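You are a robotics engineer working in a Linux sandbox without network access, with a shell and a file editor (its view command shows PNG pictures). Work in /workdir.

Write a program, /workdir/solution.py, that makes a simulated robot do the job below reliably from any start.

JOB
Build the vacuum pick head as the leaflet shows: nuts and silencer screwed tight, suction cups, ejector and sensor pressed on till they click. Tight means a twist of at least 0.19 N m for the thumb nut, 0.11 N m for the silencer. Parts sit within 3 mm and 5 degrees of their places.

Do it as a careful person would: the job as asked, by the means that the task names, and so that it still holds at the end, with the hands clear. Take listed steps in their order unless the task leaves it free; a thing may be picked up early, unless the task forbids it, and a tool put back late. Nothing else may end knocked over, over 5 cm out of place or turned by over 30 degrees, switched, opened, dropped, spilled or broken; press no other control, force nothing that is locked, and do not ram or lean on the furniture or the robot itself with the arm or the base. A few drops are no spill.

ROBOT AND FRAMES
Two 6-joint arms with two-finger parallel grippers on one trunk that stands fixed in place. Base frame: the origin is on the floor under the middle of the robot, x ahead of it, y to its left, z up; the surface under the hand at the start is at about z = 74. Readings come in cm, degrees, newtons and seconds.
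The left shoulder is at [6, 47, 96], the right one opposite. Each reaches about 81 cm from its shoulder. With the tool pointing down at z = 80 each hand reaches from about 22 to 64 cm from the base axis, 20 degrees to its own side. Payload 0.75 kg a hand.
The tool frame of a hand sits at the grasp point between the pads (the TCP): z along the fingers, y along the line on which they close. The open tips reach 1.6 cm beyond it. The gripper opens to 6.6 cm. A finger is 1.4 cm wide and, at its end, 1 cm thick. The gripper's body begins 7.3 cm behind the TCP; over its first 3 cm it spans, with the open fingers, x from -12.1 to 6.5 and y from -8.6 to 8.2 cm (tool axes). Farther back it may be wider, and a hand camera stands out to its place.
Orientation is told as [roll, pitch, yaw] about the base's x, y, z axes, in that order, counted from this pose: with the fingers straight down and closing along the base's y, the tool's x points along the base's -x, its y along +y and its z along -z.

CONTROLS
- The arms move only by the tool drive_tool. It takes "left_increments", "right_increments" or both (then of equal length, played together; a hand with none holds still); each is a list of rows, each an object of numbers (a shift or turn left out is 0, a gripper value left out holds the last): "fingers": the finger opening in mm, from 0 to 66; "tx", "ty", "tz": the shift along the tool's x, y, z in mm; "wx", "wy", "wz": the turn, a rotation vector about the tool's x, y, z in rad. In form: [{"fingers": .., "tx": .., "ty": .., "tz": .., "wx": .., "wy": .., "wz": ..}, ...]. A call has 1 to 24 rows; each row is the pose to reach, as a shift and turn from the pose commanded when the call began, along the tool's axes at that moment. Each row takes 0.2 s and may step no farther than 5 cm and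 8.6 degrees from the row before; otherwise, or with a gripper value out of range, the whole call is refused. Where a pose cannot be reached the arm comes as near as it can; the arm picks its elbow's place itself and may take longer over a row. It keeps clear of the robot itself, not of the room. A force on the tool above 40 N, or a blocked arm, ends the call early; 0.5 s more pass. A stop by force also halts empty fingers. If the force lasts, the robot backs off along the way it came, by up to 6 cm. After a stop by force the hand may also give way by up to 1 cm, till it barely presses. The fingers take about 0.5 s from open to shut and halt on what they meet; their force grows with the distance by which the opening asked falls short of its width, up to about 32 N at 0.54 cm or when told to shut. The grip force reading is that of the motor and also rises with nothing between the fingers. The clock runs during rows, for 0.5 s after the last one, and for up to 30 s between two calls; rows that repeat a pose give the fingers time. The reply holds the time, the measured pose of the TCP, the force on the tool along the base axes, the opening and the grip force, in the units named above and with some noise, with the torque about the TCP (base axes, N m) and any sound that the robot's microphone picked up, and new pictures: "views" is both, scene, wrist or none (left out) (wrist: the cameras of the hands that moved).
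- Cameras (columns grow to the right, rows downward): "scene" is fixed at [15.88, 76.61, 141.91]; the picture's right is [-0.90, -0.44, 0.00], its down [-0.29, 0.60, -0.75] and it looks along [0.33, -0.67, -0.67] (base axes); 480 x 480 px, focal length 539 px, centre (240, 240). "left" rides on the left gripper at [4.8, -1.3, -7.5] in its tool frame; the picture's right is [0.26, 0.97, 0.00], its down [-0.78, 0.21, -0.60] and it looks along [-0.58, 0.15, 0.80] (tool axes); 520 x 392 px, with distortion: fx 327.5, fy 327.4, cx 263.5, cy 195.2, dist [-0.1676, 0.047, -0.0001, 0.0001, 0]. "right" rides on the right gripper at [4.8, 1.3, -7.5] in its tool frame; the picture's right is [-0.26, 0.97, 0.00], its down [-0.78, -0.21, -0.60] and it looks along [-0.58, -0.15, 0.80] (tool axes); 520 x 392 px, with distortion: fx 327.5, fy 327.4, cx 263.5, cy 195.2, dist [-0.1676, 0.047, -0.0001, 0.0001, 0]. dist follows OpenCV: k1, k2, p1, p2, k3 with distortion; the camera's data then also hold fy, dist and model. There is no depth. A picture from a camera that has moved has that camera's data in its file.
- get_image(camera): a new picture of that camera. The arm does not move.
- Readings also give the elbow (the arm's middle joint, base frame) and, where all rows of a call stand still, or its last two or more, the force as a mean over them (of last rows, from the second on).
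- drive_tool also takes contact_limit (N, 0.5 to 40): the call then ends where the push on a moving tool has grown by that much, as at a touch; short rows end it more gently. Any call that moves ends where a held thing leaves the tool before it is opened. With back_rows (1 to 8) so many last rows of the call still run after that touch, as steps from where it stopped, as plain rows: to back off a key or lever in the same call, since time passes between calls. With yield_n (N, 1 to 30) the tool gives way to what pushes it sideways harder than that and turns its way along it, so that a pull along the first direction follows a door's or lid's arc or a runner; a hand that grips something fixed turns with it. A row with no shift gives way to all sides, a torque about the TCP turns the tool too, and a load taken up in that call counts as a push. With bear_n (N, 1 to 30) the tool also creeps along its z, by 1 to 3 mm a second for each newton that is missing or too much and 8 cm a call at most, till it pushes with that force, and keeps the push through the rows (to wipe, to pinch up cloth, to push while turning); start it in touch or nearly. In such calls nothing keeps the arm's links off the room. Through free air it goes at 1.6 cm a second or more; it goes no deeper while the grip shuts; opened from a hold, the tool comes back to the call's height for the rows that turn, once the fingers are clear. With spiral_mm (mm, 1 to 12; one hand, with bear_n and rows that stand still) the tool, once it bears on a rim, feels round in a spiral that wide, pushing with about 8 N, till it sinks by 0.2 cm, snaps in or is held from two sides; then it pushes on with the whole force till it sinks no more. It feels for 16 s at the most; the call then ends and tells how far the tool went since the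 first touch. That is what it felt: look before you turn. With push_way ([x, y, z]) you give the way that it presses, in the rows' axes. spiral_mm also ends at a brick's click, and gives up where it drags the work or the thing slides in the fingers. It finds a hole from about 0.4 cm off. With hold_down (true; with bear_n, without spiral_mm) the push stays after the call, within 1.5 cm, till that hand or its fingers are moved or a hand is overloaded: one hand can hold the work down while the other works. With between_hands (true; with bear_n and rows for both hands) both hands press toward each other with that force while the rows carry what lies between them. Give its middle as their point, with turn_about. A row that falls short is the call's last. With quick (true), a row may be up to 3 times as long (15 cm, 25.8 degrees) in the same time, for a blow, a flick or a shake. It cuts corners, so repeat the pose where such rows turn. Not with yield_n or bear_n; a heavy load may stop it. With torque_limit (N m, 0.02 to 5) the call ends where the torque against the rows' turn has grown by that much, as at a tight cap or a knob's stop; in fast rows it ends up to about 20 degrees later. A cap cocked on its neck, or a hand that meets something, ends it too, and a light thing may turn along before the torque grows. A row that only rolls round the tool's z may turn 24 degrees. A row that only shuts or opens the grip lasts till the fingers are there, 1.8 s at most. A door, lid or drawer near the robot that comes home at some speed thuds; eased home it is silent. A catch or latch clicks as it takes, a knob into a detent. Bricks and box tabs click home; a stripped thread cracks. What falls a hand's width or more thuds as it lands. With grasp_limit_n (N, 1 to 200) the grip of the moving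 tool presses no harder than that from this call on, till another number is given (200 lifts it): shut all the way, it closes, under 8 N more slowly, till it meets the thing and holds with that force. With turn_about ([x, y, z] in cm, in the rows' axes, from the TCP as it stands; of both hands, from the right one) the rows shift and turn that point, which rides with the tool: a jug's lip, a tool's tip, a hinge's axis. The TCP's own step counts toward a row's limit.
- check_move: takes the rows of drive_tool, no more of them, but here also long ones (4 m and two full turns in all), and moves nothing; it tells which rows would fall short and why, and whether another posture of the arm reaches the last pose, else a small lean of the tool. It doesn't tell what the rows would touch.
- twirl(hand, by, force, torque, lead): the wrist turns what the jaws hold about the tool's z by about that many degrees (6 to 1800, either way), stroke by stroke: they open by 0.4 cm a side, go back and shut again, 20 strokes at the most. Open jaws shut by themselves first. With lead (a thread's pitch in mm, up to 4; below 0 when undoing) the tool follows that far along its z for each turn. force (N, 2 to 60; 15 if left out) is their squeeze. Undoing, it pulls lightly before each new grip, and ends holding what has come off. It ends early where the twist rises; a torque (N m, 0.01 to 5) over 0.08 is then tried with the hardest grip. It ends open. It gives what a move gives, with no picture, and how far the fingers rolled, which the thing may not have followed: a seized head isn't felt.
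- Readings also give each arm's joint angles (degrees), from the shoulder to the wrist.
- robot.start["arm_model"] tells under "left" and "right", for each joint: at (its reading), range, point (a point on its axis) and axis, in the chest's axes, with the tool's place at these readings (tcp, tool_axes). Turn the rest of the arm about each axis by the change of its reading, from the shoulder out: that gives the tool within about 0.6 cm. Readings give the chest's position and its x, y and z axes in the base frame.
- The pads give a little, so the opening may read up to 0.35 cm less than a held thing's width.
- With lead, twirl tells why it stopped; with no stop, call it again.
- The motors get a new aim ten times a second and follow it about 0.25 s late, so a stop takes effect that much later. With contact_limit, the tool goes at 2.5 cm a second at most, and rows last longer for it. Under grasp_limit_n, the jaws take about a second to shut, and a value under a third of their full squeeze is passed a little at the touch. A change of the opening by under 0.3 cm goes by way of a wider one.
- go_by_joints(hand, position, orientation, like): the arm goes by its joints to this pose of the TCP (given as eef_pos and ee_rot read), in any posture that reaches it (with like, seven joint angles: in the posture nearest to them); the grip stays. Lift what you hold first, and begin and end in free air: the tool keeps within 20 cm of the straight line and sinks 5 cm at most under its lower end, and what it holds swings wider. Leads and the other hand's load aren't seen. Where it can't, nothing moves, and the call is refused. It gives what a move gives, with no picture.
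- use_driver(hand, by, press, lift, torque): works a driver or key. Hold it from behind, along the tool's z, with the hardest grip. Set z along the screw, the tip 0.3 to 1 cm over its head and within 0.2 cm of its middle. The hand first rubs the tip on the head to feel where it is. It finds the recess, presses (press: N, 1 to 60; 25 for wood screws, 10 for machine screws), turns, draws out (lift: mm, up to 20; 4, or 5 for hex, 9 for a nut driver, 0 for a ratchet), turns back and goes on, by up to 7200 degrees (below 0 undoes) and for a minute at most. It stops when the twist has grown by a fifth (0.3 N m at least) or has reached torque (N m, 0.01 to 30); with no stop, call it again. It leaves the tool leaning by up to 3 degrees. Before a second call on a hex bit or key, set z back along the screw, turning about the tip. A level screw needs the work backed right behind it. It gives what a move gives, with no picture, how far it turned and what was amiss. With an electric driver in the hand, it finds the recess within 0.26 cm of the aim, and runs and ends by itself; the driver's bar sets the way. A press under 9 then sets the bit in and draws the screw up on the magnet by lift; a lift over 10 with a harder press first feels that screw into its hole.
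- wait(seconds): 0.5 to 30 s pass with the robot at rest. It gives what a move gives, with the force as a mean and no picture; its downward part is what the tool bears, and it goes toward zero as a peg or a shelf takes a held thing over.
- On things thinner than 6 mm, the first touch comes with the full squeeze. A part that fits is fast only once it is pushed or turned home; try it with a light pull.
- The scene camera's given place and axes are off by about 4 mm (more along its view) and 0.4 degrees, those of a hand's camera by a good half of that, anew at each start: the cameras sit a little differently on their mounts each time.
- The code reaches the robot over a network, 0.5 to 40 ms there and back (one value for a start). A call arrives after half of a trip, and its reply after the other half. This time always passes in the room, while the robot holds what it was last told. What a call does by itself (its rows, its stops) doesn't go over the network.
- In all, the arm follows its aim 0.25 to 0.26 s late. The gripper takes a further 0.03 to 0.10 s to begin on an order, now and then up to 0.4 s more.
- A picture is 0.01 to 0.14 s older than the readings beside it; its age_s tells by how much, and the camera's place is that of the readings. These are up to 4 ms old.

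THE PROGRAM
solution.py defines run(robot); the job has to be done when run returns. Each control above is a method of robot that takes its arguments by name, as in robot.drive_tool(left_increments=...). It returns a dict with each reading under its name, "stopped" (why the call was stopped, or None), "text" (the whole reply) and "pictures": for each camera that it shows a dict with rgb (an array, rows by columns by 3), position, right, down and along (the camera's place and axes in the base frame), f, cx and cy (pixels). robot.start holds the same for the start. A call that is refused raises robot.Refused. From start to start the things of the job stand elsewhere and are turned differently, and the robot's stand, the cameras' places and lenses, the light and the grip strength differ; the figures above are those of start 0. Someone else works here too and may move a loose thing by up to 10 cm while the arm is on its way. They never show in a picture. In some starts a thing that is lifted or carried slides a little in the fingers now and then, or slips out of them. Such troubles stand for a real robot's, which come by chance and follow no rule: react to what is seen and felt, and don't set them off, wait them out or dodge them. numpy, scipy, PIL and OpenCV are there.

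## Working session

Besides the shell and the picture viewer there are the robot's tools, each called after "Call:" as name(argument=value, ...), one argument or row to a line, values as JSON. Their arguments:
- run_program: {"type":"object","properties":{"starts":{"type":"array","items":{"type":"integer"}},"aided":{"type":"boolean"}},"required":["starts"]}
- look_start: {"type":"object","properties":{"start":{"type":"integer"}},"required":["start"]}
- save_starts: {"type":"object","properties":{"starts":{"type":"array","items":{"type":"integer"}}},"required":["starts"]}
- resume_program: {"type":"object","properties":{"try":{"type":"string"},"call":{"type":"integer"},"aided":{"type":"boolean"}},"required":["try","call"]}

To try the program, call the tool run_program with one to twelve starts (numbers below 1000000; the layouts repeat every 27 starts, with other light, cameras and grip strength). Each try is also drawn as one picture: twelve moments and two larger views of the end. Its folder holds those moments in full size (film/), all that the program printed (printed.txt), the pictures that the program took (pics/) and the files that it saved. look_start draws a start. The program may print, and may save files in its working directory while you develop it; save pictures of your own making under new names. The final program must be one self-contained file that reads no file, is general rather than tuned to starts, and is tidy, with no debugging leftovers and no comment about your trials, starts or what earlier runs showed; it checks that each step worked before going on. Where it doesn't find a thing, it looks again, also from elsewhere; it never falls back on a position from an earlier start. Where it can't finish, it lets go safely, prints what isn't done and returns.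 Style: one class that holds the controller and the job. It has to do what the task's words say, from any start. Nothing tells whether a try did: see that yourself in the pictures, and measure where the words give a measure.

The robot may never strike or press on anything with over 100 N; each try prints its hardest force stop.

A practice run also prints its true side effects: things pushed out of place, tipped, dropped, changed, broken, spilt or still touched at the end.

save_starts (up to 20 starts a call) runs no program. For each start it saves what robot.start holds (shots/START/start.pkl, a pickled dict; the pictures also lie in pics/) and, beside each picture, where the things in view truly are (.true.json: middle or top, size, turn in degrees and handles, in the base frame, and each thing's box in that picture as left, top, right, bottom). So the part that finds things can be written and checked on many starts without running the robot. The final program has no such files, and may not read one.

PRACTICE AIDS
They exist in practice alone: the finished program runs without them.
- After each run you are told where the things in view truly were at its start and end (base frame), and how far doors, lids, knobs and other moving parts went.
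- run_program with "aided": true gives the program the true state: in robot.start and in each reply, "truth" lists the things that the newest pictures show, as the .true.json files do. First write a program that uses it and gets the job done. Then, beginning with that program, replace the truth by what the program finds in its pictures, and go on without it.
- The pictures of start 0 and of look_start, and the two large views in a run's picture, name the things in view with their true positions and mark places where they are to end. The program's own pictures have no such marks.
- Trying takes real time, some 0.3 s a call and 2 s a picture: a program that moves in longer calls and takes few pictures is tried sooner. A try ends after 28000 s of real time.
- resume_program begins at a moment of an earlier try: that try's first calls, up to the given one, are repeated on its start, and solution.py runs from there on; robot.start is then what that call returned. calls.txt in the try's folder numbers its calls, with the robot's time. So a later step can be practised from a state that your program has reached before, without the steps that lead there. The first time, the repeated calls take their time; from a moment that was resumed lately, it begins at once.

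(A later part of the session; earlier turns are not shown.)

Call:
run_program(
  starts=[108,109,110,111,112,113,114,115,116],
  aided=true,
)

```text
start 108: the program ran to its end; ended at 128 s after 69 calls; force stops 0; side effects: none; picture: runs/021_start108/film.png
truly, at the start (base frame, cm): pick head body middle [42.7, 2.8, 76.4], turned 79.0 degrees; brass stem middle [36.3, 45.8, 76.6], turned 57.0 degrees; brass stem middle [26.5, 30.7, 76.6], turned -69.0 degrees; brass stem middle [56.9, 16.7, 76.6], turned -136.0 degrees; brass stem middle [29.0, -0.1, 76.6], turned -88.0 degrees; retaining strip middle [52.6, -34.7, 75.6], turned -99.0 degrees; thumb nut middle [49.7, -18.2, 74.7], turned -1.0 degrees; thumb nut middle [29.1, -34.9, 74.7], turned 150.0 degrees; silencer middle [70.4, -22.2, 76.2], turned -45.0 degrees; suction cup middle [61.2, 12.4, 74.9], turned 105.0 degrees; suction cup middle [26.7, 22.1, 74.9], turned 22.0 degrees; suction cup middle [30.6, 12.4, 74.9], turned 92.0 degrees; suction cup middle [36.3, 32.4, 74.9], turned 152.0 degrees; fitting stand middle [40.5, -27.0, 75.0], turned -90.0 degrees; stem stand middle [45.5, 32.0, 74.9], turned -90.0 degrees; strip rest middle [52.6, -34.7, 74.6], turned -99.0 degrees
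truly, at the end (base frame, cm): pick head body middle [42.7, 2.8, 76.4], turned 79.0 degrees; brass stem middle [36.3, 45.8, 76.6], turned 57.0 degrees; brass stem middle [26.5, 30.7, 76.6], turned -69.0 degrees; brass stem middle [56.9, 16.7, 76.6], turned -136.0 degrees; brass stem middle [29.0, -0.1, 76.6], turned -88.0 degrees; retaining strip middle [52.6, -34.7, 75.6], turned -99.0 degrees; thumb nut middle [49.7, -18.2, 74.7], turned -1.0 degrees; silencer middle [70.4, -22.2, 76.2], turned -45.0 degrees; ejector cartridge middle [55.1, -5.9, 75.6], turned -42.0 degrees; vacuum sensor middle [30.4, -14.1, 75.6], turned 101.0 degrees; suction cup middle [61.2, 12.4, 74.9], turned 105.0 degrees; suction cup middle [26.7, 22.1, 74.9], turned 22.0 degrees; suction cup middle [30.6, 12.4, 74.9], turned 92.0 degrees; suction cup middle [36.3, 32.4, 74.9], turned 152.0 degrees; strip rest middle [52.6, -34.7, 74.6], turned -99.0 degrees; fitting stand middle [40.5, -27.0, 75.0], turned -90.0 degrees

start 109: the program ran to its end; ended at 132 s after 66 calls; force stops 0; side effects: none; picture: runs/021_start109/film.png
truly, at the start (base frame, cm): pick head body middle [38.5, -9.0, 76.4], turned -176.0 degrees; brass stem middle [57.2, 21.0, 76.6], turned -13.0 degrees; brass stem middle [56.2, 25.5, 76.6], turned 174.0 degrees; brass stem middle [59.9, 31.3, 76.6], turned -89.0 degrees; brass stem middle [46.7, 3.2, 76.6], turned 132.0 degrees; retaining strip middle [58.0, -44.2, 75.4], turned -85.0 degrees; thumb nut middle [59.0, -3.3, 74.7], turned 57.0 degrees; thumb nut middle [31.4, -40.9, 74.7], turned -163.0 degrees; silencer middle [55.8, -18.8, 76.2], turned 67.0 degrees; ejector cartridge middle [29.8, -32.6, 75.6], turned -3.0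 degrees; vacuum sensor middle [35.8, -25.1, 76.2], turned -65.0 degrees; suction cup middle [42.2, 11.3, 74.9], turned -167.0 degrees; suction cup middle [34.4, 1.0, 74.9], turned 3.0 degrees; suction cup middle [51.4, 10.9, 74.9], turned 21.0 degrees; suction cup middle [54.8, 5.2, 74.9], turned -134.0 degrees; stem stand middle [45.5, 27.0, 74.9], turned -90.0 degrees
truly, at the end (base frame, cm): pick head body middle [38.5, -9.0, 76.4], turned -176.0 degrees; brass stem middle [57.2, 21.0, 76.6], turned -13.0 degrees; brass stem middle [56.2, 25.5, 76.6], turned 174.0 degrees; brass stem middle [59.9, 31.3, 76.6], turned -89.0 degrees; brass stem middle [46.7, 3.2, 76.6], turned 132.0 degrees; retaining strip middle [58.0, -44.2, 75.4], turned -85.0 degrees; thumb nut middle [59.0, -3.3, 74.7], turned 57.0 degrees; thumb nut middle [31.4, -40.9, 74.7], turned -163.0 degrees; silencer middle [55.8, -18.8, 76.2], turned 67.0 degrees; ejector cartridge middle [29.8, -32.6, 75.6], turned -3.0 degrees; vacuum sensor middle [35.8, -25.1, 76.2], turned -65.0 degrees; suction cup middle [42.2, 11.3, 74.9], turned -167.0 degrees; suction cup middle [51.4, 10.9, 74.9], turned 21.0 degrees; suction cup middle [54.8, 5.2, 74.9], turned -134.0 degrees; strip rest middle [59.1, -35.5, 74.6], turned -122.0 degrees; fitting stand middle [40.1, -32.4, 75.0], turned -90.0 degrees

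start 110: the program ran to its end; ended at 108 s after 65 calls; force stops 0; side effects: none; picture: runs/021_start110/film.png
truly, at the start (base frame, cm): pick head body middle [53.0, -2.2, 76.4], turned -9.0 degrees; brass stem middle [65.9, 24.4, 76.6], turned -149.0 degrees; brass stem middle [48.2, 48.5, 76.6], turned 15.0 degrees; brass stem middle [48.1, 10.2, 76.6], turned 0.0 degrees; brass stem middle [51.8, 15.3, 76.6], turned 55.0 degrees; retaining strip middle [59.3, -29.1, 75.6], turned -86.0 degrees; thumb nut middle [66.7, -25.0, 74.7], turned -60.0 degrees; thumb nut middle [44.1, -34.6, 74.7], turned 117.0 degrees; silencer middle [46.2, -18.2, 76.8], turned 143.0 degrees; ejector cartridge middle [34.1, 9.5, 75.6], turned 125.0 degrees; vacuum sensor middle [32.2, -24.8, 75.6], turned 104.0 degrees; suction cup middle [40.2, 42.2, 74.9], turned 1.0 degrees; suction cup middle [71.3, 24.5, 74.9], turned -163.0 degrees; suction cup middle [43.3, 10.1, 74.9], turned -149.0 degrees; suction cup middle [31.9, 32.3, 74.9], turned -69.0 degrees; fitting stand middle [47.2, -21.7, 75.0], turned -100.0 degrees
truly, at the end (base frame, cm): pick head body middle [53.0, -2.2, 76.4], turned -9.0 degrees; brass stem middle [65.9, 24.4, 76.6], turned -149.0 degrees; brass stem middle [48.2, 48.5, 76.6], turned 15.0 degrees; retaining strip middle [59.3, -29.1, 75.6], turned -86.0 degrees; thumb nut middle [66.7, -25.0, 74.7], turned -60.0 degrees; thumb nut middle [44.1, -34.6, 74.7], turned 117.0 degrees; silencer middle [46.2, -18.2, 76.8], turned 143.0 degrees; ejector cartridge middle [34.1, 9.5, 75.6], turned 125.0 degrees; vacuum sensor middle [32.2, -24.8, 75.6], turned 104.0 degrees; suction cup middle [40.2, 42.2, 74.9], turned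 1.0 degrees; suction cup middle [71.3, 24.5, 74.9], turned -163.0 degrees; suction cup middle [31.9, 32.3, 74.9], turned -69.0 degrees; strip rest middle [59.3, -29.1, 74.6], turned -86.0 degrees; fitting stand middle [47.2, -21.7, 75.0], turned -100.0 degrees; stem stand middle [50.5, 32.0, 74.9], turned -90.0 degrees

start 111: the program ran to its end; ended at 135 s after 68 calls; force stops 0; side effects: none; picture: runs/021_start111/film.png
truly, at the start (base frame, cm): pick head body middle [41.9, -7.2, 76.4], turned 89.0 degrees; brass stem middle [46.3, 13.5, 76.6], turned -130.0 degrees; brass stem middle [54.2, 30.7, 76.6], turned 174.0 degrees; brass stem middle [29.4, 5.0, 76.6], turned 62.0 degrees; brass stem middle [33.5, 13.8, 76.6], turned 50.0 degrees; retaining strip middle [29.2, -33.2, 74.4], turned -101.0 degrees; thumb nut middle [53.3, 4.8, 74.7], turned -129.0 degrees; thumb nut middle [43.3, -28.6, 75.3], turned -114.0 degrees; silencer middle [27.4, -11.3, 76.2], turned -124.0 degrees; ejector cartridge middle [56.4, -6.4, 75.6], turned -134.0 degrees; vacuum sensor middle [71.5, -22.8, 75.6], turned 133.0 degrees; suction cup middle [53.9, 0.0, 74.9], turned 7.0 degrees; suction cup middle [58.5, 11.0, 74.9], turned 144.0 degrees; suction cup middle [49.4, 27.3, 75.0], turned 74.0 degrees; suction cup middle [48.9, 20.5, 75.1], turned -112.0 degrees; fitting stand middle [40.5, -32.0, 75.0], turned -90.0 degrees
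truly, at the end (base frame, cm): pick head body middle [41.9, -7.2, 76.4], turned 89.0 degrees; brass stem middle [54.2, 30.7, 76.6], turned 174.0 degrees; retaining strip middle [29.2, -33.2, 74.4], turned -101.0 degrees; thumb nut middle [53.3, 4.8, 74.7], turned -129.0 degrees; thumb nut middle [43.3, -28.6, 75.3], turned -114.0 degrees; silencer middle [27.4, -11.3, 76.2], turned -124.0 degrees; ejector cartridge middle [56.4, -6.4, 75.6], turned -134.0 degrees; vacuum sensor middle [71.5, -22.8, 75.6], turned 133.0 degrees; suction cup middle [53.9, 0.0, 74.9], turned 7.0 degrees; strip rest middle [53.5, -34.5, 74.6], turned -90.0 degrees; fitting stand middle [40.5, -32.0, 75.0], turned -90.0 degrees; stem stand middle [42.8, 31.4, 74.9], turned -99.0 degrees

start 112: the program ran to its end; ended at 152 s after 78 calls; force stops 0; side effects: none; picture: runs/021_start112/film.png
truly, at the start (base frame, cm): pick head body middle [48.3, -10.6, 76.4], turned 180.0 degrees; brass stem middle [45.1, 4.0, 76.6], turned 104.0 degrees; brass stem middle [44.7, 44.5, 76.6], turned -84.0 degrees; brass stem middle [48.4, 10.0, 76.6], turned 54.0 degrees; brass stem middle [47.0, 15.4, 76.6], turned 161.0 degrees; retaining strip middle [58.9, -36.0, 75.6], turned -87.0 degrees; thumb nut middle [52.1, -22.1, 74.7], turned -38.0 degrees; thumb nut middle [28.2, -17.9, 74.7], turned -74.0 degrees; silencer middle [26.8, -29.1, 76.2], turned -156.0 degrees; ejector cartridge middle [41.9, -0.5, 75.6], turned 161.0 degrees; vacuum sensor middle [50.9, -39.7, 75.6], turned 45.0 degrees; suction cup middle [48.5, 30.0, 74.9], turned -133.0 degrees; suction cup middle [44.0, 26.6, 75.1], turned -127.0 degrees; suction cup middle [56.2, 4.4, 74.9],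 turned 39.0 degrees; suction cup middle [36.3, -0.3, 74.9], turned 54.0 degrees; stem stand middle [34.0, 24.7, 74.9], turned -126.0 degrees
truly, at the end (base frame, cm): pick head body middle [48.3, -10.6, 76.4], turned 180.0 degrees; brass stem middle [45.1, 4.0, 76.6], turned 104.0 degrees; brass stem middle [44.7, 44.5, 76.6], turned -84.0 degrees; brass stem middle [48.4, 10.0, 76.6], turned 54.0 degrees; brass stem middle [47.0, 15.4, 76.6], turned 161.0 degrees; retaining strip middle [58.9, -36.0, 75.6], turned -87.0 degrees; thumb nut middle [52.1, -22.1, 74.7], turned -38.0 degrees; thumb nut middle [28.2, -17.9, 74.7], turned -74.0 degrees; silencer middle [26.8, -29.1, 76.2], turned -156.0 degrees; ejector cartridge middle [41.9, -0.5, 75.6], turned 161.0 degrees; vacuum sensor middle [50.9, -39.7, 75.6], turned 45.0 degrees; suction cup middle [48.5, 30.0, 74.9], turned -133.0 degrees; suction cup middle [44.0, 26.6, 75.1], turned -127.0 degrees; suction cup middle [56.2, 4.4, 74.9], turned 39.0 degrees; suction cup middle [36.3, -0.3, 74.9], turned 54.0 degrees; strip rest middle [58.9, -36.0, 74.6], turned -87.0 degrees

start 113: the program ran to its end; ended at 141 s after 71 calls; force stops 0; side effects: none; picture: runs/021_start113/film.png
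truly, at the start (base frame, cm): pick head body middle [30.1, 8.7, 76.4], turned 90.0 degrees; brass stem middle [53.2, 12.9, 76.6], turned -104.0 degrees; brass stem middle [41.5, 7.7, 76.6], turned 161.0 degrees; brass stem middle [36.7, -14.8, 76.6], turned -127.0 degrees; brass stem middle [48.3, -8.9, 76.6], turned -110.0 degrees; retaining strip middle [58.4, -33.5, 75.6], turned 104.0 degrees; thumb nut middle [46.6, -18.1, 74.7], turned 121.0 degrees; thumb nut middle [41.0, -45.2, 75.0], turned -109.0 degrees; silencer middle [29.3, -19.8, 76.2], turned -105.0 degrees; ejector cartridge middle [33.5, -8.9, 75.6], turned 49.0 degrees; vacuum sensor middle [48.6, -4.0, 75.6], turned -5.0 degrees; suction cup middle [34.7, 40.3, 74.9], turned 56.0 degrees; suction cup middle [59.3, 11.5, 74.9], turned -11.0 degrees; suction cup middle [34.7, 26.9, 74.9], turned 0.0 degrees; suction cup middle [39.7, -4.1, 74.9], turned 109.0 degrees; fitting stand middle [37.8, -36.3, 75.0], turned -85.0 degrees
truly, at the end (base frame, cm): pick head body middle [30.1, 8.7, 76.4], turned 90.0 degrees; brass stem middle [53.2, 12.9, 76.6], turned -104.0 degrees; brass stem middle [41.5, 7.7, 76.6], turned 161.0 degrees; brass stem middle [36.7, -14.8, 76.6], turned -127.0 degrees; brass stem middle [48.3, -8.9, 76.6], turned -110.0 degrees; retaining strip middle [58.4, -33.5, 75.6], turned 104.0 degrees; thumb nut middle [46.6, -18.1, 74.7], turned 121.0 degrees; thumb nut middle [41.0, -45.2, 75.0], turned -109.0 degrees; silencer middle [29.3, -19.8, 76.2], turned -105.0 degrees; ejector cartridge middle [33.5, -8.9, 75.6], turned 49.0 degrees; vacuum sensor middle [48.6, -4.0, 75.6], turned -5.0 degrees; suction cup middle [59.3, 11.5, 74.9], turned -11.0 degrees; suction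 cup middle [34.7, 26.9, 74.9], turned 0.0 degrees; suction cup middle [39.7, -4.1, 74.9], turned 109.0 degrees; strip rest middle [56.6, -38.7, 74.6], turned -81.0 degrees; fitting stand middle [37.8, -36.3, 75.0], turned -85.0 degrees

start 114: the program ran to its end; ended at 112 s after 60 calls; force stops 0; side effects: none; picture: runs/021_start114/film.png
truly, at the start (base frame, cm): pick head body middle [40.3, -6.0, 76.4], turned -110.0 degrees; brass stem middle [40.1, 17.5, 76.6], turned -78.0 degrees; brass stem middle [32.4, 25.3, 76.6], turned 115.0 degrees; brass stem middle [30.8, 18.1, 76.6], turned 72.0 degrees; brass stem middle [54.3, 3.4, 76.6], turned 110.0 degrees; retaining strip middle [58.5, -32.1, 75.5], turned -100.0 degrees; thumb nut middle [42.8, -39.4, 75.3], turned 162.0 degrees; thumb nut middle [74.9, -30.9, 74.7], turned -158.0 degrees; silencer middle [69.7, -23.9, 76.2], turned -22.0 degrees; ejector cartridge middle [52.0, -28.0, 75.6], turned -16.0 degrees; vacuum sensor middle [36.7, -45.2, 75.6], turned -6.0 degrees; suction cup middle [60.9, 41.9, 74.9], turned -46.0 degrees; suction cup middle [58.0, 18.2, 74.9], turned -47.0 degrees; suction cup middle [57.9, 8.9, 74.9], turned -23.0 degrees; fitting stand middle [45.5, -32.0, 75.0], turned -90.0 degrees; stem stand middle [50.5, 27.0, 74.9], turned -90.0 degrees
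truly, at the end (base frame, cm): pick head body middle [40.3, -6.0, 76.4], turned -110.0 degrees; brass stem middle [40.1, 17.5, 76.6], turned -78.0 degrees; brass stem middle [32.4, 25.3, 76.6], turned 115.0 degrees; brass stem middle [30.8, 18.1, 76.6], turned 72.0 degrees; brass stem middle [54.3, 3.4, 76.6], turned 110.0 degrees; retaining strip middle [58.5, -32.1, 75.5], turned -100.0 degrees; thumb nut middle [42.8, -39.4, 75.3], turned 162.0 degrees; thumb nut middle [74.9, -30.9, 74.7], turned -158.0 degrees; silencer middle [69.7, -23.9, 76.2], turned -22.0 degrees; ejector cartridge middle [52.0, -28.0, 75.6], turned -16.0 degrees; vacuum sensor middle [36.7, -45.2, 75.6], turned -6.0 degrees; suction cup middle [60.9, 41.9, 74.9], turned -46.0 degrees; suction cup middle [58.0, 18.2, 74.9], turned -47.0 degrees; suction cup middle [56.6, -6.5, 74.9], turned -82.0 degrees; suction cup middle [57.9, 8.9, 74.9], turned -23.0 degrees; strip rest middle [58.5, -38.7, 74.6], turned -87.0 degrees

start 115: the program ran to its end; ended at 148 s after 70 calls; force stops 0; side effects: none; picture: runs/021_start115/film.png
truly, at the start (base frame, cm): pick head body middle [38.6, -14.0, 76.4], turned -136.0 degrees; brass stem middle [56.0, 21.2, 76.6], turned -173.0 degrees; brass stem middle [56.3, -3.8, 76.6], turned -154.0 degrees; brass stem middle [57.9, 33.8, 76.6], turned -14.0 degrees; brass stem middle [41.0, 34.9, 76.6], turned -21.0 degrees; retaining strip middle [54.6, -53.3, 75.6], turned 77.0 degrees; thumb nut middle [39.9, -30.9, 74.7], turned -89.0 degrees; thumb nut middle [37.8, -53.1, 74.7], turned 69.0 degrees; silencer middle [58.3, -25.8, 76.2], turned 94.0 degrees; ejector cartridge middle [57.9, -8.6, 75.6], turned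 27.0 degrees; vacuum sensor middle [61.7, -32.6, 75.6], turned -121.0 degrees; suction cup middle [62.4, 8.9, 74.9], turned -106.0 degrees; suction cup middle [57.5, 10.2, 74.9], turned 8.0 degrees; suction cup middle [60.9, -1.3, 74.9], turned 146.0 degrees; suction cup middle [61.0, 4.0, 74.9], turned 138.0 degrees; stem stand middle [45.5, 17.0, 74.9], turned -90.0 degrees
truly, at the end (base frame, cm): pick head body middle [38.6, -14.0, 76.4], turned -136.0 degrees; brass stem middle [56.0, 21.2, 76.6], turned -173.0 degrees; brass stem middle [56.3, -3.8, 76.6], turned -154.0 degrees; brass stem middle [57.9, 33.8, 76.6], turned -14.0 degrees; brass stem middle [41.0, 34.9, 76.6], turned -21.0 degrees; retaining strip middle [54.6, -53.3, 75.6], turned 77.0 degrees; thumb nut middle [39.9, -30.9, 74.7], turned -89.0 degrees; thumb nut middle [37.8, -53.1, 74.7], turned 69.0 degrees; silencer middle [58.3, -25.8, 76.2], turned 94.0 degrees; ejector cartridge middle [57.9, -8.6, 75.6], turned 27.0 degrees; vacuum sensor middle [61.7, -32.6, 75.6], turned -121.0 degrees; suction cup middle [62.4, 8.9, 74.9], turned -106.0 degrees; suction cup middle [57.5, 10.2, 74.9], turned 8.0 degrees; suction cup middle [60.9, -1.3, 74.9], turned 146.0 degrees; suction cup middle [61.0, 4.0, 74.9], turned 138.0 degrees; strip rest middle [54.2, -49.6, 74.6], turned -99.0 degrees

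start 116: the program ran to its end; ended at 164 s after 82 calls; force stops 0; side effects: none; picture: runs/021_start116/film.png
truly, at the start (base frame, cm): pick head body middle [43.8, -3.4, 76.4], turned -98.0 degrees; brass stem middle [32.3, 37.2, 76.6], turned -83.0 degrees; brass stem middle [57.5, 10.0, 76.6], turned -127.0 degrees; brass stem middle [26.6, 25.8, 76.6], turned -146.0 degrees; brass stem middle [32.2, 6.2, 76.6], turned 103.0 degrees; retaining strip middle [53.3, -35.6, 75.6], turned -85.0 degrees; thumb nut middle [60.2, -40.9, 74.7], turned 72.0 degrees; thumb nut middle [41.2, -47.5, 74.7], turned 18.0 degrees; silencer middle [28.0, -24.3, 76.2], turned -89.0 degrees; ejector cartridge middle [39.3, -26.0, 76.2], turned 61.0 degrees; vacuum sensor middle [42.9, -21.6, 75.1], turned 3.0 degrees; suction cup middle [28.8, 1.1, 74.9], turned 4.0 degrees; suction cup middle [61.8, 17.8, 74.9], turned -173.0 degrees; suction cup middle [53.7, 34.3, 75.0], turned 148.0 degrees; suction cup middle [29.8, -5.9, 74.9], turned 5.0 degrees; stem stand middle [48.2, 24.4, 74.9], turned -107.0 degrees
truly, at the end (base frame, cm): pick head body middle [43.8, -3.4, 76.4], turned -98.0 degrees; brass stem middle [32.3, 37.2, 76.6], turned -83.0 degrees; brass stem middle [57.5, 10.0, 76.6], turned -127.0 degrees; brass stem middle [26.6, 25.8, 76.6], turned -146.0 degrees; brass stem middle [32.2, 6.2, 76.6], turned 103.0 degrees; retaining strip middle [53.3, -35.6, 75.6], turned -85.0 degrees; thumb nut middle [60.2, -40.9, 74.7], turned 72.0 degrees; thumb nut middle [41.2, -47.5, 74.7], turned 18.0 degrees; silencer middle [28.0, -24.3, 76.2], turned -89.0 degrees; ejector cartridge middle [39.3, -26.0, 76.2], turned 61.0 degrees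; vacuum sensor middle [42.9, -21.6, 75.1], turned 3.0 degrees; suction cup middle [28.8, 1.1, 74.9], turned 4.0 degrees; suction cup middle [61.8, 17.8, 74.9], turned -173.0 degrees; suction cup middle [53.7, 34.3, 75.0], turned 148.0 degrees; suction cup middle [29.8, -5.9, 74.9], turned 5.0 degrees; strip rest middle [53.3, -35.6, 74.6], turned -85.0 degrees
```

```bash
cd /workdir; for d in runs/021*; do grep -h "ok\|mis\|real\|Error\|STOP" $d/notes.txt | cut -c1-150 | tr -s ' ' | tr '\n' ' '; echo; done
```

```text
[43] ok True body [43.05 2.8 ] 78.84375189018228 [([42.7, 2.8, 76.4], 79.0)] [43] mis [0.53 1.68 0.95 1.48 1.22 1.44 1.11 1.2 1.4 1.23 0.63 1.2 1.87 1.33] [391, 408, 445, 361, 441, 377, 305, 435, 417, 438, 375, 436, 390, 376 [69] real 168 s, cpu 14 s 
[41] ok True body [38.19 -9.15] -175.99127852738084 [([38.5, -9.0, 76.4], -176.0)] [41] mis [0.89 1.37 1.63 1.16 1.2 1.35 0.49 0.76 0.83 0.87 1.42 0.79 1.54 0.96] [374, 445, 431, 382, 404, 422, 375, 439, 406, 433, 413, 367, 370, 400 [66] real 172 s, cpu 16 s 
[39] ok True body [53.56 -2.45] -9.364727297838227 [([53.0, -2.2, 76.4], -9.0)] [39] mis [2.02 0.99 1.97 1.85 1.81 2. 0.93 0.75 1.63 1.06 1.43 1.14 1.11 0.45] [429, 371, 441, 400, 429, 402, 277, 407, 429, 451, 384, 432, 316, 328 [65] real 148 s, cpu 13 s 
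[43] ok True body [42.04 -7.42] 88.21766379673963 [([41.9, -7.2, 76.4], 89.0)] [43] mis [2.61 1.65 1.57 2.01 2.23 1.59 1.74 1.89 2.44 1.69 1.48 3. 2.5 3.25] [438, 446, 441, 411, 436, 316, 339, 383, 410, 437, 369, 441, 349, 430 [68] real 175 s, cpu 14 s 
[53] ok True body [ 48.74 -10. ] -179.17424525890422 [([48.3, -10.6, 76.4], 180.0)] [53] mis [1.13 2.47 1.61 1.5 1.3 1.72 1.18 2.38 1.83 1.23 2.87 2.13 2.17 1.6 ] [330, 363, 419, 438, 423, 384, 352, 364, 434, 414, 420, 440, 430, 429 [78] real 194 s, cpu 16 s 
[45] ok True body [30.22 8.78] 89.64305856389619 [([30.1, 8.7, 76.4], 90.0)] [45] mis [1.05 1.55 1.16 1.3 1.31 1.37 1.61 0.72 1.4 1.52 1.68 0.83 1.62 0.76] [427, 376, 433, 432, 423, 394, 375, 436, 404, 437, 438, 453, 347, 391 [71] real 167 s, cpu 15 s 
[35] ok True body [40.12 -6.51] -110.09533091199823 [([40.3, -6.0, 76.4], -110.0)] [35] mis [3.75 2.27 1.7 1.99 2.46 2.09 1.31 1.58 1.75 1.19 0.93 1.83 1.23 0.98] [385, 421, 430, 446, 432, 402, 423, 357, 399, 407, 415, 415, 340, 314 [60] real 147 s, cpu 14 s 
[45] ok True body [ 39.15 -13.7 ] -135.71173449691705 [([38.6, -14.0, 76.4], -136.0)] [45] mis [1.98 2.46 1.79 1.44 1.44 1.35 1.59 1. 0.55 1.26 1. 1.19 0.72 1.03] [434, 389, 402, 386, 425, 333, 408, 441, 400, 420, 409, 430, 394, 331 [70] real 174 s, cpu 15 s 
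[57] ok True body [44.16 -3.97] -98.0455700479341 [([43.8, -3.4, 76.4], -98.0)] [57] mis [1.18 1.19 0.95 1.02 1.4 1.04 0.41 1.4 1.08 0.89 1.71 0.84 0.9 0.69] [422, 448, 401, 442, 379, 377, 378, 389, 398, 439, 366, 417, 370, 371 [82] real 208 s, cpu 18 s 
```

Call:
run_program(
  starts=[117,118,119,120,121,122,123,124,125],
  aided=true,
)

```text
start 117: the program ran to its end; ended at 109 s after 65 calls; force stops 0; side effects: none; picture: runs/022_start117/film.png
truly, at the start (base frame, cm): pick head body middle [53.5, -9.0, 76.4], turned 3.0 degrees; brass stem middle [34.3, -5.2, 76.6], turned -55.0 degrees; brass stem middle [37.5, 8.9, 76.6], turned -56.0 degrees; brass stem middle [45.9, 3.7, 76.6], turned -79.0 degrees; brass stem middle [46.9, 7.5, 76.6], turned 100.0 degrees; retaining strip middle [64.7, -40.0, 75.6], turned -79.0 degrees; thumb nut middle [31.3, -22.0, 74.7], turned -179.0 degrees; thumb nut middle [52.0, -19.2, 74.7], turned 3.0 degrees; silencer middle [42.7, -34.9, 76.8], turned 173.0 degrees; ejector cartridge middle [33.9, -27.4, 75.6], turned -116.0 degrees; vacuum sensor middle [53.6, -28.1, 75.6], turned 133.0 degrees; suction cup middle [62.7, 2.1, 74.9], turned -82.0 degrees; suction cup middle [59.5, 9.2, 74.9], turned -144.0 degrees; suction cup middle [64.8, 17.1, 74.9], turned 28.0 degrees; suction cup middle [66.4, 34.5, 74.9], turned 69.0 degrees; fitting stand middle [47.2, -41.1, 75.0], turned -96.0 degrees
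truly, at the end (base frame, cm): pick head body middle [53.5, -9.0, 76.4], turned 3.0 degrees; brass stem middle [34.3, -5.2, 76.6], turned -55.0 degrees; brass stem middle [37.5, 8.9, 76.6], turned -56.0 degrees; brass stem middle [45.9, 3.7, 76.6], turned -79.0 degrees; brass stem middle [46.9, 7.5, 76.6], turned 100.0 degrees; retaining strip middle [64.7, -40.0, 75.6], turned -79.0 degrees; thumb nut middle [31.3, -22.0, 74.7], turned -179.0 degrees; thumb nut middle [52.0, -19.2, 74.7], turned 3.0 degrees; silencer middle [42.7, -34.9, 76.8], turned 173.0 degrees; ejector cartridge middle [33.9, -27.4, 75.6], turned -116.0 degrees; vacuum sensor middle [53.6, -28.1, 75.6], turned 133.0 degrees; suction cup middle [62.7, 2.1, 74.9], turned -82.0 degrees; suction cup middle [59.5, 9.2, 74.9], turned -144.0 degrees; suction cup middle [64.8, 17.1, 74.9], turned 28.0 degrees; suction cup middle [66.4, 34.5, 74.9], turned 69.0 degrees; fitting stand middle [47.2, -41.1, 75.0], turned -96.0 degrees

start 118: the program ran to its end; ended at 113 s after 68 calls; force stops 0; side effects: none; picture: runs/022_start118/film.png
truly, at the start (base frame, cm): pick head body middle [45.5, 2.1, 76.4], turned -91.0 degrees; brass stem middle [56.6, 19.4, 76.6], turned -143.0 degrees; brass stem middle [27.4, -4.5, 76.6], turned 60.0 degrees; brass stem middle [29.9, 8.5, 76.6], turned 157.0 degrees; brass stem middle [57.3, -6.3, 76.6], turned -158.0 degrees; retaining strip middle [56.4, -32.5, 75.5], turned 82.0 degrees; thumb nut middle [30.2, -10.9, 74.7], turned 156.0 degrees; thumb nut middle [40.2, -19.4, 75.3], turned 165.0 degrees; silencer middle [29.7, 1.9, 76.2], turned 104.0 degrees; ejector cartridge middle [20.8, -4.6, 75.6], turned -66.0 degrees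; vacuum sensor middle [44.4, -38.4, 75.6], turned -62.0 degrees; suction cup middle [53.8, 46.0, 74.9], turned 19.0 degrees; suction cup middle [56.2, 13.2, 74.9], turned -141.0 degrees; suction cup middle [34.2, 0.0, 74.9], turned -163.0 degrees; stem stand middle [40.5, 32.0, 74.9], turned -90.0 degrees; pick head leaflet middle [71.7, 7.6, 87.3], turned -91.0 degrees
truly, at the end (base frame, cm): pick head body middle [45.5, 2.1, 76.4], turned -91.0 degrees; brass stem middle [56.6, 19.4, 76.6], turned -143.0 degrees; brass stem middle [27.4, -4.5, 76.6], turned 60.0 degrees; brass stem middle [29.9, 8.5, 76.6], turned 157.0 degrees; brass stem middle [57.3, -6.3, 76.6], turned -158.0 degrees; retaining strip middle [56.4, -32.5, 75.5], turned 82.0 degrees; thumb nut middle [30.2, -10.9, 74.7], turned 156.0 degrees; thumb nut middle [40.2, -19.4, 75.3], turned 165.0 degrees; silencer middle [29.7, 1.9, 76.2], turned 104.0 degrees; ejector cartridge middle [20.8, -4.6, 75.6], turned -66.0 degrees; vacuum sensor middle [44.4, -38.4, 75.6], turned -62.0 degrees; suction cup middle [53.8, 46.0, 74.9], turned 19.0 degrees; suction cup middle [28.1, 16.9, 74.9], turned -136.0 degrees; suction cup middle [56.2, 13.2, 74.9], turned -141.0 degrees; suction cup middle [34.2, 0.0, 74.9], turned -163.0 degrees; stem stand middle [40.5, 32.0, 74.9], turned -90.0 degrees

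start 119: the program ran to its end; ended at 136 s after 72 calls; force stops 0; side effects: none; picture: runs/022_start119/film.png
truly, at the start (base frame, cm): pick head body middle [37.9, -7.0, 76.4], turned -91.0 degrees; brass stem middle [55.4, -5.5, 76.6], turned 28.0 degrees; brass stem middle [58.7, 26.1, 76.6], turned -170.0 degrees; brass stem middle [46.7, 11.8, 76.6], turned -175.0 degrees; brass stem middle [26.1, 29.5, 76.6], turned 153.0 degrees; retaining strip middle [28.3, -38.9, 74.4], turned -82.0 degrees; thumb nut middle [49.6, 5.2, 74.7], turned 159.0 degrees; thumb nut middle [59.2, -23.4, 74.7], turned 52.0 degrees; silencer middle [62.4, -32.7, 76.2], turned -129.0 degrees; ejector cartridge middle [35.5, -44.7, 75.6], turned 156.0 degrees; vacuum sensor middle [51.9, -25.3, 75.6], turned 92.0 degrees; suction cup middle [48.2, 39.6, 74.9], turned -14.0 degrees; suction cup middle [50.6, 33.6, 75.5], turned -5.0 degrees; suction cup middle [55.8, 19.3, 74.9], turned -102.0 degrees; suction cup middle [31.1, 11.9, 74.9], turned -128.0 degrees; fitting stand middle [40.5, -32.0, 75.0], turned -90.0 degrees
truly, at the end (base frame, cm): pick head body middle [37.9, -7.0, 76.4], turned -91.0 degrees; brass stem middle [55.4, -5.5, 76.6], turned 28.0 degrees; brass stem middle [58.7, 26.1, 76.6], turned -170.0 degrees; brass stem middle [46.7, 11.8, 76.6], turned -175.0 degrees; brass stem middle [26.1, 29.5, 76.6], turned 153.0 degrees; retaining strip middle [28.3, -38.9, 74.4], turned -82.0 degrees; thumb nut middle [49.6, 5.2, 74.7], turned 159.0 degrees; thumb nut middle [59.2, -23.4, 74.7], turned 52.0 degrees; silencer middle [62.4, -32.7, 76.2], turned -129.0 degrees; ejector cartridge middle [35.5, -44.7, 75.6], turned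 156.0 degrees; vacuum sensor middle [51.9, -25.3, 75.6], turned 92.0 degrees; suction cup middle [50.6, 33.6, 75.5], turned -5.0 degrees; suction cup middle [55.8, 19.3, 74.9], turned -102.0 degrees; suction cup middle [31.1, 11.9, 74.9], turned -128.0 degrees; strip rest middle [53.5, -34.5, 74.6], turned -90.0 degrees; fitting stand middle [40.5, -32.0, 75.0], turned -90.0 degrees

start 120: the program ran to its end; ended at 142 s after 73 calls; force stops 0; side effects: none; picture: runs/022_start120/film.png
truly, at the start (base frame, cm): pick head body middle [43.6, -10.0, 76.4], turned 176.0 degrees; brass stem middle [33.4, 18.8, 76.6], turned 36.0 degrees; brass stem middle [56.8, 6.6, 76.6], turned -11.0 degrees; brass stem middle [42.8, 2.5, 76.6], turned 161.0 degrees; brass stem middle [51.2, 37.1, 76.6], turned 94.0 degrees; retaining strip middle [62.8, -41.9, 75.0], turned -97.0 degrees; thumb nut middle [35.1, -34.8, 74.7], turned 31.0 degrees; thumb nut middle [32.0, -29.3, 74.7], turned -47.0 degrees; silencer middle [46.1, -43.9, 76.8], turned 55.0 degrees; ejector cartridge middle [60.1, -22.9, 75.6], turned 150.0 degrees; vacuum sensor middle [39.8, -24.3, 75.6], turned 169.0 degrees; suction cup middle [34.7, 27.2, 74.9], turned 176.0 degrees; suction cup middle [64.6, 33.0, 74.9], turned -50.0 degrees; suction cup middle [67.7, 25.8, 74.9], turned 144.0 degrees; suction cup middle [60.9, 12.0, 74.9], turned -160.0 degrees; fitting stand middle [46.9, -37.6, 75.0], turned -84.0 degrees
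truly, at the end (base frame, cm): pick head body middle [43.6, -10.0, 76.4], turned 176.0 degrees; brass stem middle [56.8, 6.6, 76.6], turned -11.0 degrees; brass stem middle [42.8, 2.5, 76.6], turned 161.0 degrees; brass stem middle [51.2, 37.1, 76.6], turned 94.0 degrees; retaining strip middle [62.8, -41.9, 75.0], turned -97.0 degrees; thumb nut middle [35.1, -34.8, 74.7], turned 31.0 degrees; thumb nut middle [32.0, -29.3, 74.7], turned -47.0 degrees; silencer middle [46.1, -43.9, 76.8], turned 55.0 degrees; ejector cartridge middle [60.1, -22.9, 75.6], turned 150.0 degrees; vacuum sensor middle [39.8, -24.3, 75.6], turned 169.0 degrees; suction cup middle [64.6, 33.0, 74.9], turned -50.0 degrees; suction cup middle [67.7, 25.8, 74.9], turned 144.0 degrees; suction cup middle [60.9, 12.0, 74.9], turned -160.0 degrees; fitting stand middle [46.9, -37.6, 75.0], turned -84.0 degrees; strip rest middle [58.5, -39.5, 74.6], turned -90.0 degrees; stem stand middle [50.5, 22.0, 74.9], turned -90.0 degrees

start 121: the program ran to its end; ended at 118 s after 65 calls; force stops 0; side effects: none; picture: runs/022_start121/film.png
truly, at the start (base frame, cm): pick head body middle [48.7, -7.8, 76.4], turned -91.0 degrees; brass stem middle [40.9, 17.9, 76.6], turned -57.0 degrees; brass stem middle [61.5, 14.9, 76.6], turned -103.0 degrees; brass stem middle [35.0, -13.5, 76.6], turned 49.0 degrees; brass stem middle [41.0, 26.0, 76.6], turned -52.0 degrees; retaining strip middle [61.9, -41.9, 75.4], turned 71.0 degrees; thumb nut middle [58.3, -18.5, 74.7], turned -34.0 degrees; thumb nut middle [34.3, -39.4, 74.7], turned -34.0 degrees; silencer middle [61.1, -10.3, 76.2], turned -95.0 degrees; ejector cartridge middle [35.6, -34.5, 75.6], turned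 89.0 degrees; vacuum sensor middle [45.9, -50.6, 75.6], turned 81.0 degrees; suction cup middle [62.1, 21.6, 74.9], turned 83.0 degrees; suction cup middle [35.5, 27.6, 74.9], turned 36.0 degrees; suction cup middle [62.7, 4.9, 74.9], turned 118.0 degrees; suction cup middle [38.3, 36.4, 74.9], turned -82.0 degrees; stem stand middle [50.5, 22.0, 74.9], turned -90.0 degrees
truly, at the end (base frame, cm): pick head body middle [48.7, -7.8, 76.4], turned -91.0 degrees; brass stem middle [40.9, 17.9, 76.6], turned -57.0 degrees; brass stem middle [61.5, 14.9, 76.6], turned -103.0 degrees; brass stem middle [35.0, -13.5, 76.6], turned 49.0 degrees; brass stem middle [41.0, 26.0, 76.6], turned -52.0 degrees; retaining strip middle [61.9, -41.9, 75.4], turned 71.0 degrees; thumb nut middle [58.3, -18.5, 74.7], turned -34.0 degrees; thumb nut middle [34.3, -39.4, 74.7], turned -34.0 degrees; silencer middle [61.1, -10.3, 76.2], turned -95.0 degrees; ejector cartridge middle [35.6, -34.5, 75.6], turned 89.0 degrees; vacuum sensor middle [45.9, -50.6, 75.6], turned 81.0 degrees; suction cup middle [62.1, 21.6, 74.9], turned 83.0 degrees; suction cup middle [35.5, 27.6, 74.9], turned 36.0 degrees; suction cup middle [62.7, 4.9, 74.9], turned 118.0 degrees; suction cup middle [38.3, 36.4, 74.9], turned -82.0 degrees; fitting stand middle [45.5, -37.0, 75.0], turned -90.0 degrees

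start 122: the program ran to its end; ended at 130 s after 68 calls; force stops 0; side effects: none; picture: runs/022_start122/film.png
truly, at the start (base frame, cm): pick head body middle [41.4, 7.9, 76.4], turned -90.0 degrees; brass stem middle [49.8, 34.8, 77.3], turned 116.0 degrees; brass stem middle [27.6, 29.3, 76.6], turned -104.0 degrees; brass stem middle [31.3, 22.2, 76.6], turned 107.0 degrees; brass stem middle [44.4, 37.7, 77.2], turned 168.0 degrees; retaining strip middle [73.8, -24.4, 74.4], turned 79.0 degrees; thumb nut middle [51.6, 3.6, 74.7], turned -19.0 degrees; thumb nut middle [34.7, -18.8, 75.3], turned 0.0 degrees; silencer middle [30.7, 13.8, 76.2], turned -33.0 degrees; ejector cartridge middle [34.8, -40.9, 75.6], turned 145.0 degrees; vacuum sensor middle [29.6, -4.3, 75.6], turned 159.0 degrees; suction cup middle [56.5, 17.0, 74.9], turned 50.0 degrees; suction cup middle [56.2, 25.4, 74.9], turned 107.0 degrees; suction cup middle [35.7, 26.3, 74.9], turned -52.0 degrees; suction cup middle [46.6, 48.9, 75.1], turned 178.0 degrees; fitting stand middle [40.4, -23.9, 75.0], turned -73.0 degrees
truly, at the end (base frame, cm): pick head body middle [41.4, 7.9, 76.4], turned -90.0 degrees; brass stem middle [49.8, 34.8, 77.3], turned 116.0 degrees; brass stem middle [27.6, 29.3, 76.6], turned -104.0 degrees; brass stem middle [44.4, 37.7, 77.2], turned 168.0 degrees; retaining strip middle [73.8, -24.4, 74.4], turned 79.0 degrees; thumb nut middle [51.6, 3.6, 74.7], turned -19.0 degrees; thumb nut middle [34.7, -18.8, 75.3], turned 0.0 degrees; silencer middle [30.7, 13.8, 76.2], turned -33.0 degrees; ejector cartridge middle [34.8, -40.9, 75.6], turned 145.0 degrees; suction cup middle [56.5, 17.0, 74.9], turned 50.0 degrees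; suction cup middle [56.2, 25.4, 74.9], turned 107.0 degrees; suction cup middle [46.6, 48.9, 75.1], turned 178.0 degrees; strip rest middle [53.5, -24.5, 74.6], turned -90.0 degrees; stem stand middle [46.7, 37.1, 74.9], turned -85.0 degrees; fitting stand middle [40.4, -23.9, 75.0], turned -73.0 degrees

start 123: the program ran to its end; ended at 120 s after 68 calls; force stops 0; side effects: none; picture: runs/022_start123/film.png
truly, at the start (base frame, cm): pick head body middle [46.2, 19.2, 76.4], turned -2.0 degrees; brass stem middle [41.8, 43.7, 77.2], turned 9.0 degrees; brass stem middle [61.4, 7.9, 76.6], turned 95.0 degrees; brass stem middle [35.2, 30.3, 76.6], turned 92.0 degrees; brass stem middle [48.0, 39.5, 77.2], turned 160.0 degrees; retaining strip middle [53.6, -11.3, 75.2], turned -96.0 degrees; thumb nut middle [32.4, -34.7, 74.7], turned -31.0 degrees; thumb nut middle [42.8, -35.5, 74.7], turned -149.0 degrees; silencer middle [27.3, -18.1, 76.2], turned 43.0 degrees; ejector cartridge middle [38.5, -10.6, 75.6], turned 120.0 degrees; vacuum sensor middle [44.9, 7.6, 75.6], turned -107.0 degrees; suction cup middle [27.4, 48.0, 74.9], turned -166.0 degrees; suction cup middle [29.0, 35.1, 74.9], turned 88.0 degrees; suction cup middle [54.3, 44.4, 75.1], turned -69.0 degrees; suction cup middle [31.4, 9.1, 74.9], turned 179.0 degrees; fitting stand middle [40.5, -22.0, 75.0], turned -90.0 degrees
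truly, at the end (base frame, cm): pick head body middle [46.2, 19.2, 76.4], turned -2.0 degrees; brass stem middle [41.8, 43.7, 77.2], turned 9.0 degrees; brass stem middle [61.4, 7.9, 76.6], turned 95.0 degrees; brass stem middle [35.2, 30.3, 76.6], turned 92.0 degrees; brass stem middle [48.0, 39.5, 77.2], turned 160.0 degrees; retaining strip middle [53.6, -11.3, 75.2], turned -96.0 degrees; thumb nut middle [32.4, -34.7, 74.7], turned -31.0 degrees; thumb nut middle [42.8, -35.5, 74.7], turned -149.0 degrees; silencer middle [27.3, -18.1, 76.2], turned 43.0 degrees; ejector cartridge middle [38.5, -10.6, 75.6], turned 120.0 degrees; vacuum sensor middle [44.9, 7.6, 75.6], turned -107.0 degrees; suction cup middle [27.4, 48.0, 74.9], turned -166.0 degrees; suction cup middle [29.0, 35.1, 74.9], turned 88.0 degrees; suction cup middle [54.3, 44.4, 75.1], turned -69.0 degrees; suction cup middle [31.4, 9.1, 74.9], turned 179.0 degrees; strip rest middle [53.5, -24.5, 74.6], turned -90.0 degrees

start 124: the program ran to its end; ended at 162 s after 78 calls; force stops 0; side effects: none; picture: runs/022_start124/film.png
truly, at the start (base frame, cm): pick head body middle [41.6, -3.0, 76.4], turned -90.0 degrees; brass stem middle [25.6, 28.8, 76.6], turned 117.0 degrees; brass stem middle [60.8, 2.9, 76.6], turned -157.0 degrees; brass stem middle [41.6, 31.0, 77.2], turned -57.0 degrees; brass stem middle [62.8, -12.2, 76.6], turned -81.0 degrees; retaining strip middle [55.1, -37.6, 75.6], turned -96.0 degrees; thumb nut middle [35.5, -22.9, 74.7], turned -150.0 degrees; thumb nut middle [38.0, -42.7, 75.3], turned -108.0 degrees; silencer middle [59.9, -1.3, 76.2], turned -3.0 degrees; ejector cartridge middle [58.2, -11.6, 75.6], turned -32.0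 degrees; vacuum sensor middle [60.0, -17.9, 75.6], turned -9.0 degrees; suction cup middle [54.3, 9.2, 74.9], turned 151.0 degrees; suction cup middle [30.8, 5.4, 74.9], turned 14.0 degrees; suction cup middle [41.2, 43.6, 74.9], turned 176.0 degrees; suction cup middle [27.7, 12.3, 74.9], turned -130.0 degrees; stem stand middle [45.3, 27.3, 74.9], turned -89.0 degrees
truly, at the end (base frame, cm): pick head body middle [41.6, -3.0, 76.4], turned -90.0 degrees; brass stem middle [25.6, 28.8, 76.6], turned 117.0 degrees; retaining strip middle [55.1, -37.6, 75.6], turned -96.0 degrees; thumb nut middle [35.5, -22.9, 74.7], turned -150.0 degrees; vacuum sensor middle [60.0, -17.9, 75.6], turned -9.0 degrees; suction cup middle [30.8, 5.4, 74.9], turned 14.0 degrees; suction cup middle [41.2, 43.6, 74.9], turned 176.0 degrees; suction cup middle [27.7, 12.3, 74.9], turned -130.0 degrees; strip rest middle [55.1, -37.6, 74.6], turned -96.0 degrees; stem stand middle [45.3, 27.3, 74.9], turned -89.0 degrees

start 125: the program ran to its end; ended at 152 s after 72 calls; force stops 0; side effects: none; picture: runs/022_start125/film.png
truly, at the start (base frame, cm): pick head body middle [39.7, -3.7, 76.4], turned -90.0 degrees; brass stem middle [48.0, 45.0, 76.6], turned 159.0 degrees; brass stem middle [28.7, 30.8, 76.6], turned 163.0 degrees; brass stem middle [52.4, 6.7, 76.6], turned 103.0 degrees; brass stem middle [40.0, 22.8, 77.2], turned 111.0 degrees; retaining strip middle [58.3, -42.2, 74.4], turned 47.0 degrees; thumb nut middle [29.3, -12.9, 74.7], turned -36.0 degrees; thumb nut middle [47.5, -23.2, 74.7], turned -29.0 degrees; silencer middle [53.7, -1.7, 76.2], turned 163.0 degrees; ejector cartridge middle [26.3, -40.3, 76.2], turned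 -148.0 degrees; vacuum sensor middle [37.2, -31.2, 75.4], turned -126.0 degrees; suction cup middle [56.4, 12.4, 74.9], turned -126.0 degrees; suction cup middle [58.8, 3.2, 74.9], turned -23.0 degrees; suction cup middle [29.4, 4.6, 74.9], turned -67.0 degrees; suction cup middle [51.8, -15.1, 74.9], turned -13.0 degrees; strip rest middle [48.5, -34.5, 74.6], turned -90.0 degrees
truly, at the end (base frame, cm): pick head body middle [39.7, -3.7, 76.4], turned -90.0 degrees; brass stem middle [48.0, 45.0, 76.6], turned 159.0 degrees; brass stem middle [28.7, 30.8, 76.6], turned 163.0 degrees; brass stem middle [40.0, 22.8, 77.2], turned 111.0 degrees; retaining strip middle [58.3, -42.2, 74.4], turned 47.0 degrees; thumb nut middle [29.3, -12.9, 74.7], turned -36.0 degrees; thumb nut middle [47.5, -23.2, 74.7], turned -29.0 degrees; silencer middle [53.7, -1.7, 76.2], turned 163.0 degrees; ejector cartridge middle [26.3, -40.3, 76.2], turned -148.0 degrees; vacuum sensor middle [37.2, -31.2, 75.4], turned -126.0 degrees; suction cup middle [58.8, 3.2, 74.9], turned -23.0 degrees; suction cup middle [51.8, -15.1, 74.9], turned -13.0 degrees; strip rest middle [48.5, -34.5, 74.6], turned -90.0 degrees; fitting stand middle [29.6, -33.6, 75.0], turned -85.0 degrees; stem stand middle [44.6, 27.7, 74.9], turned -94.0 degrees
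```

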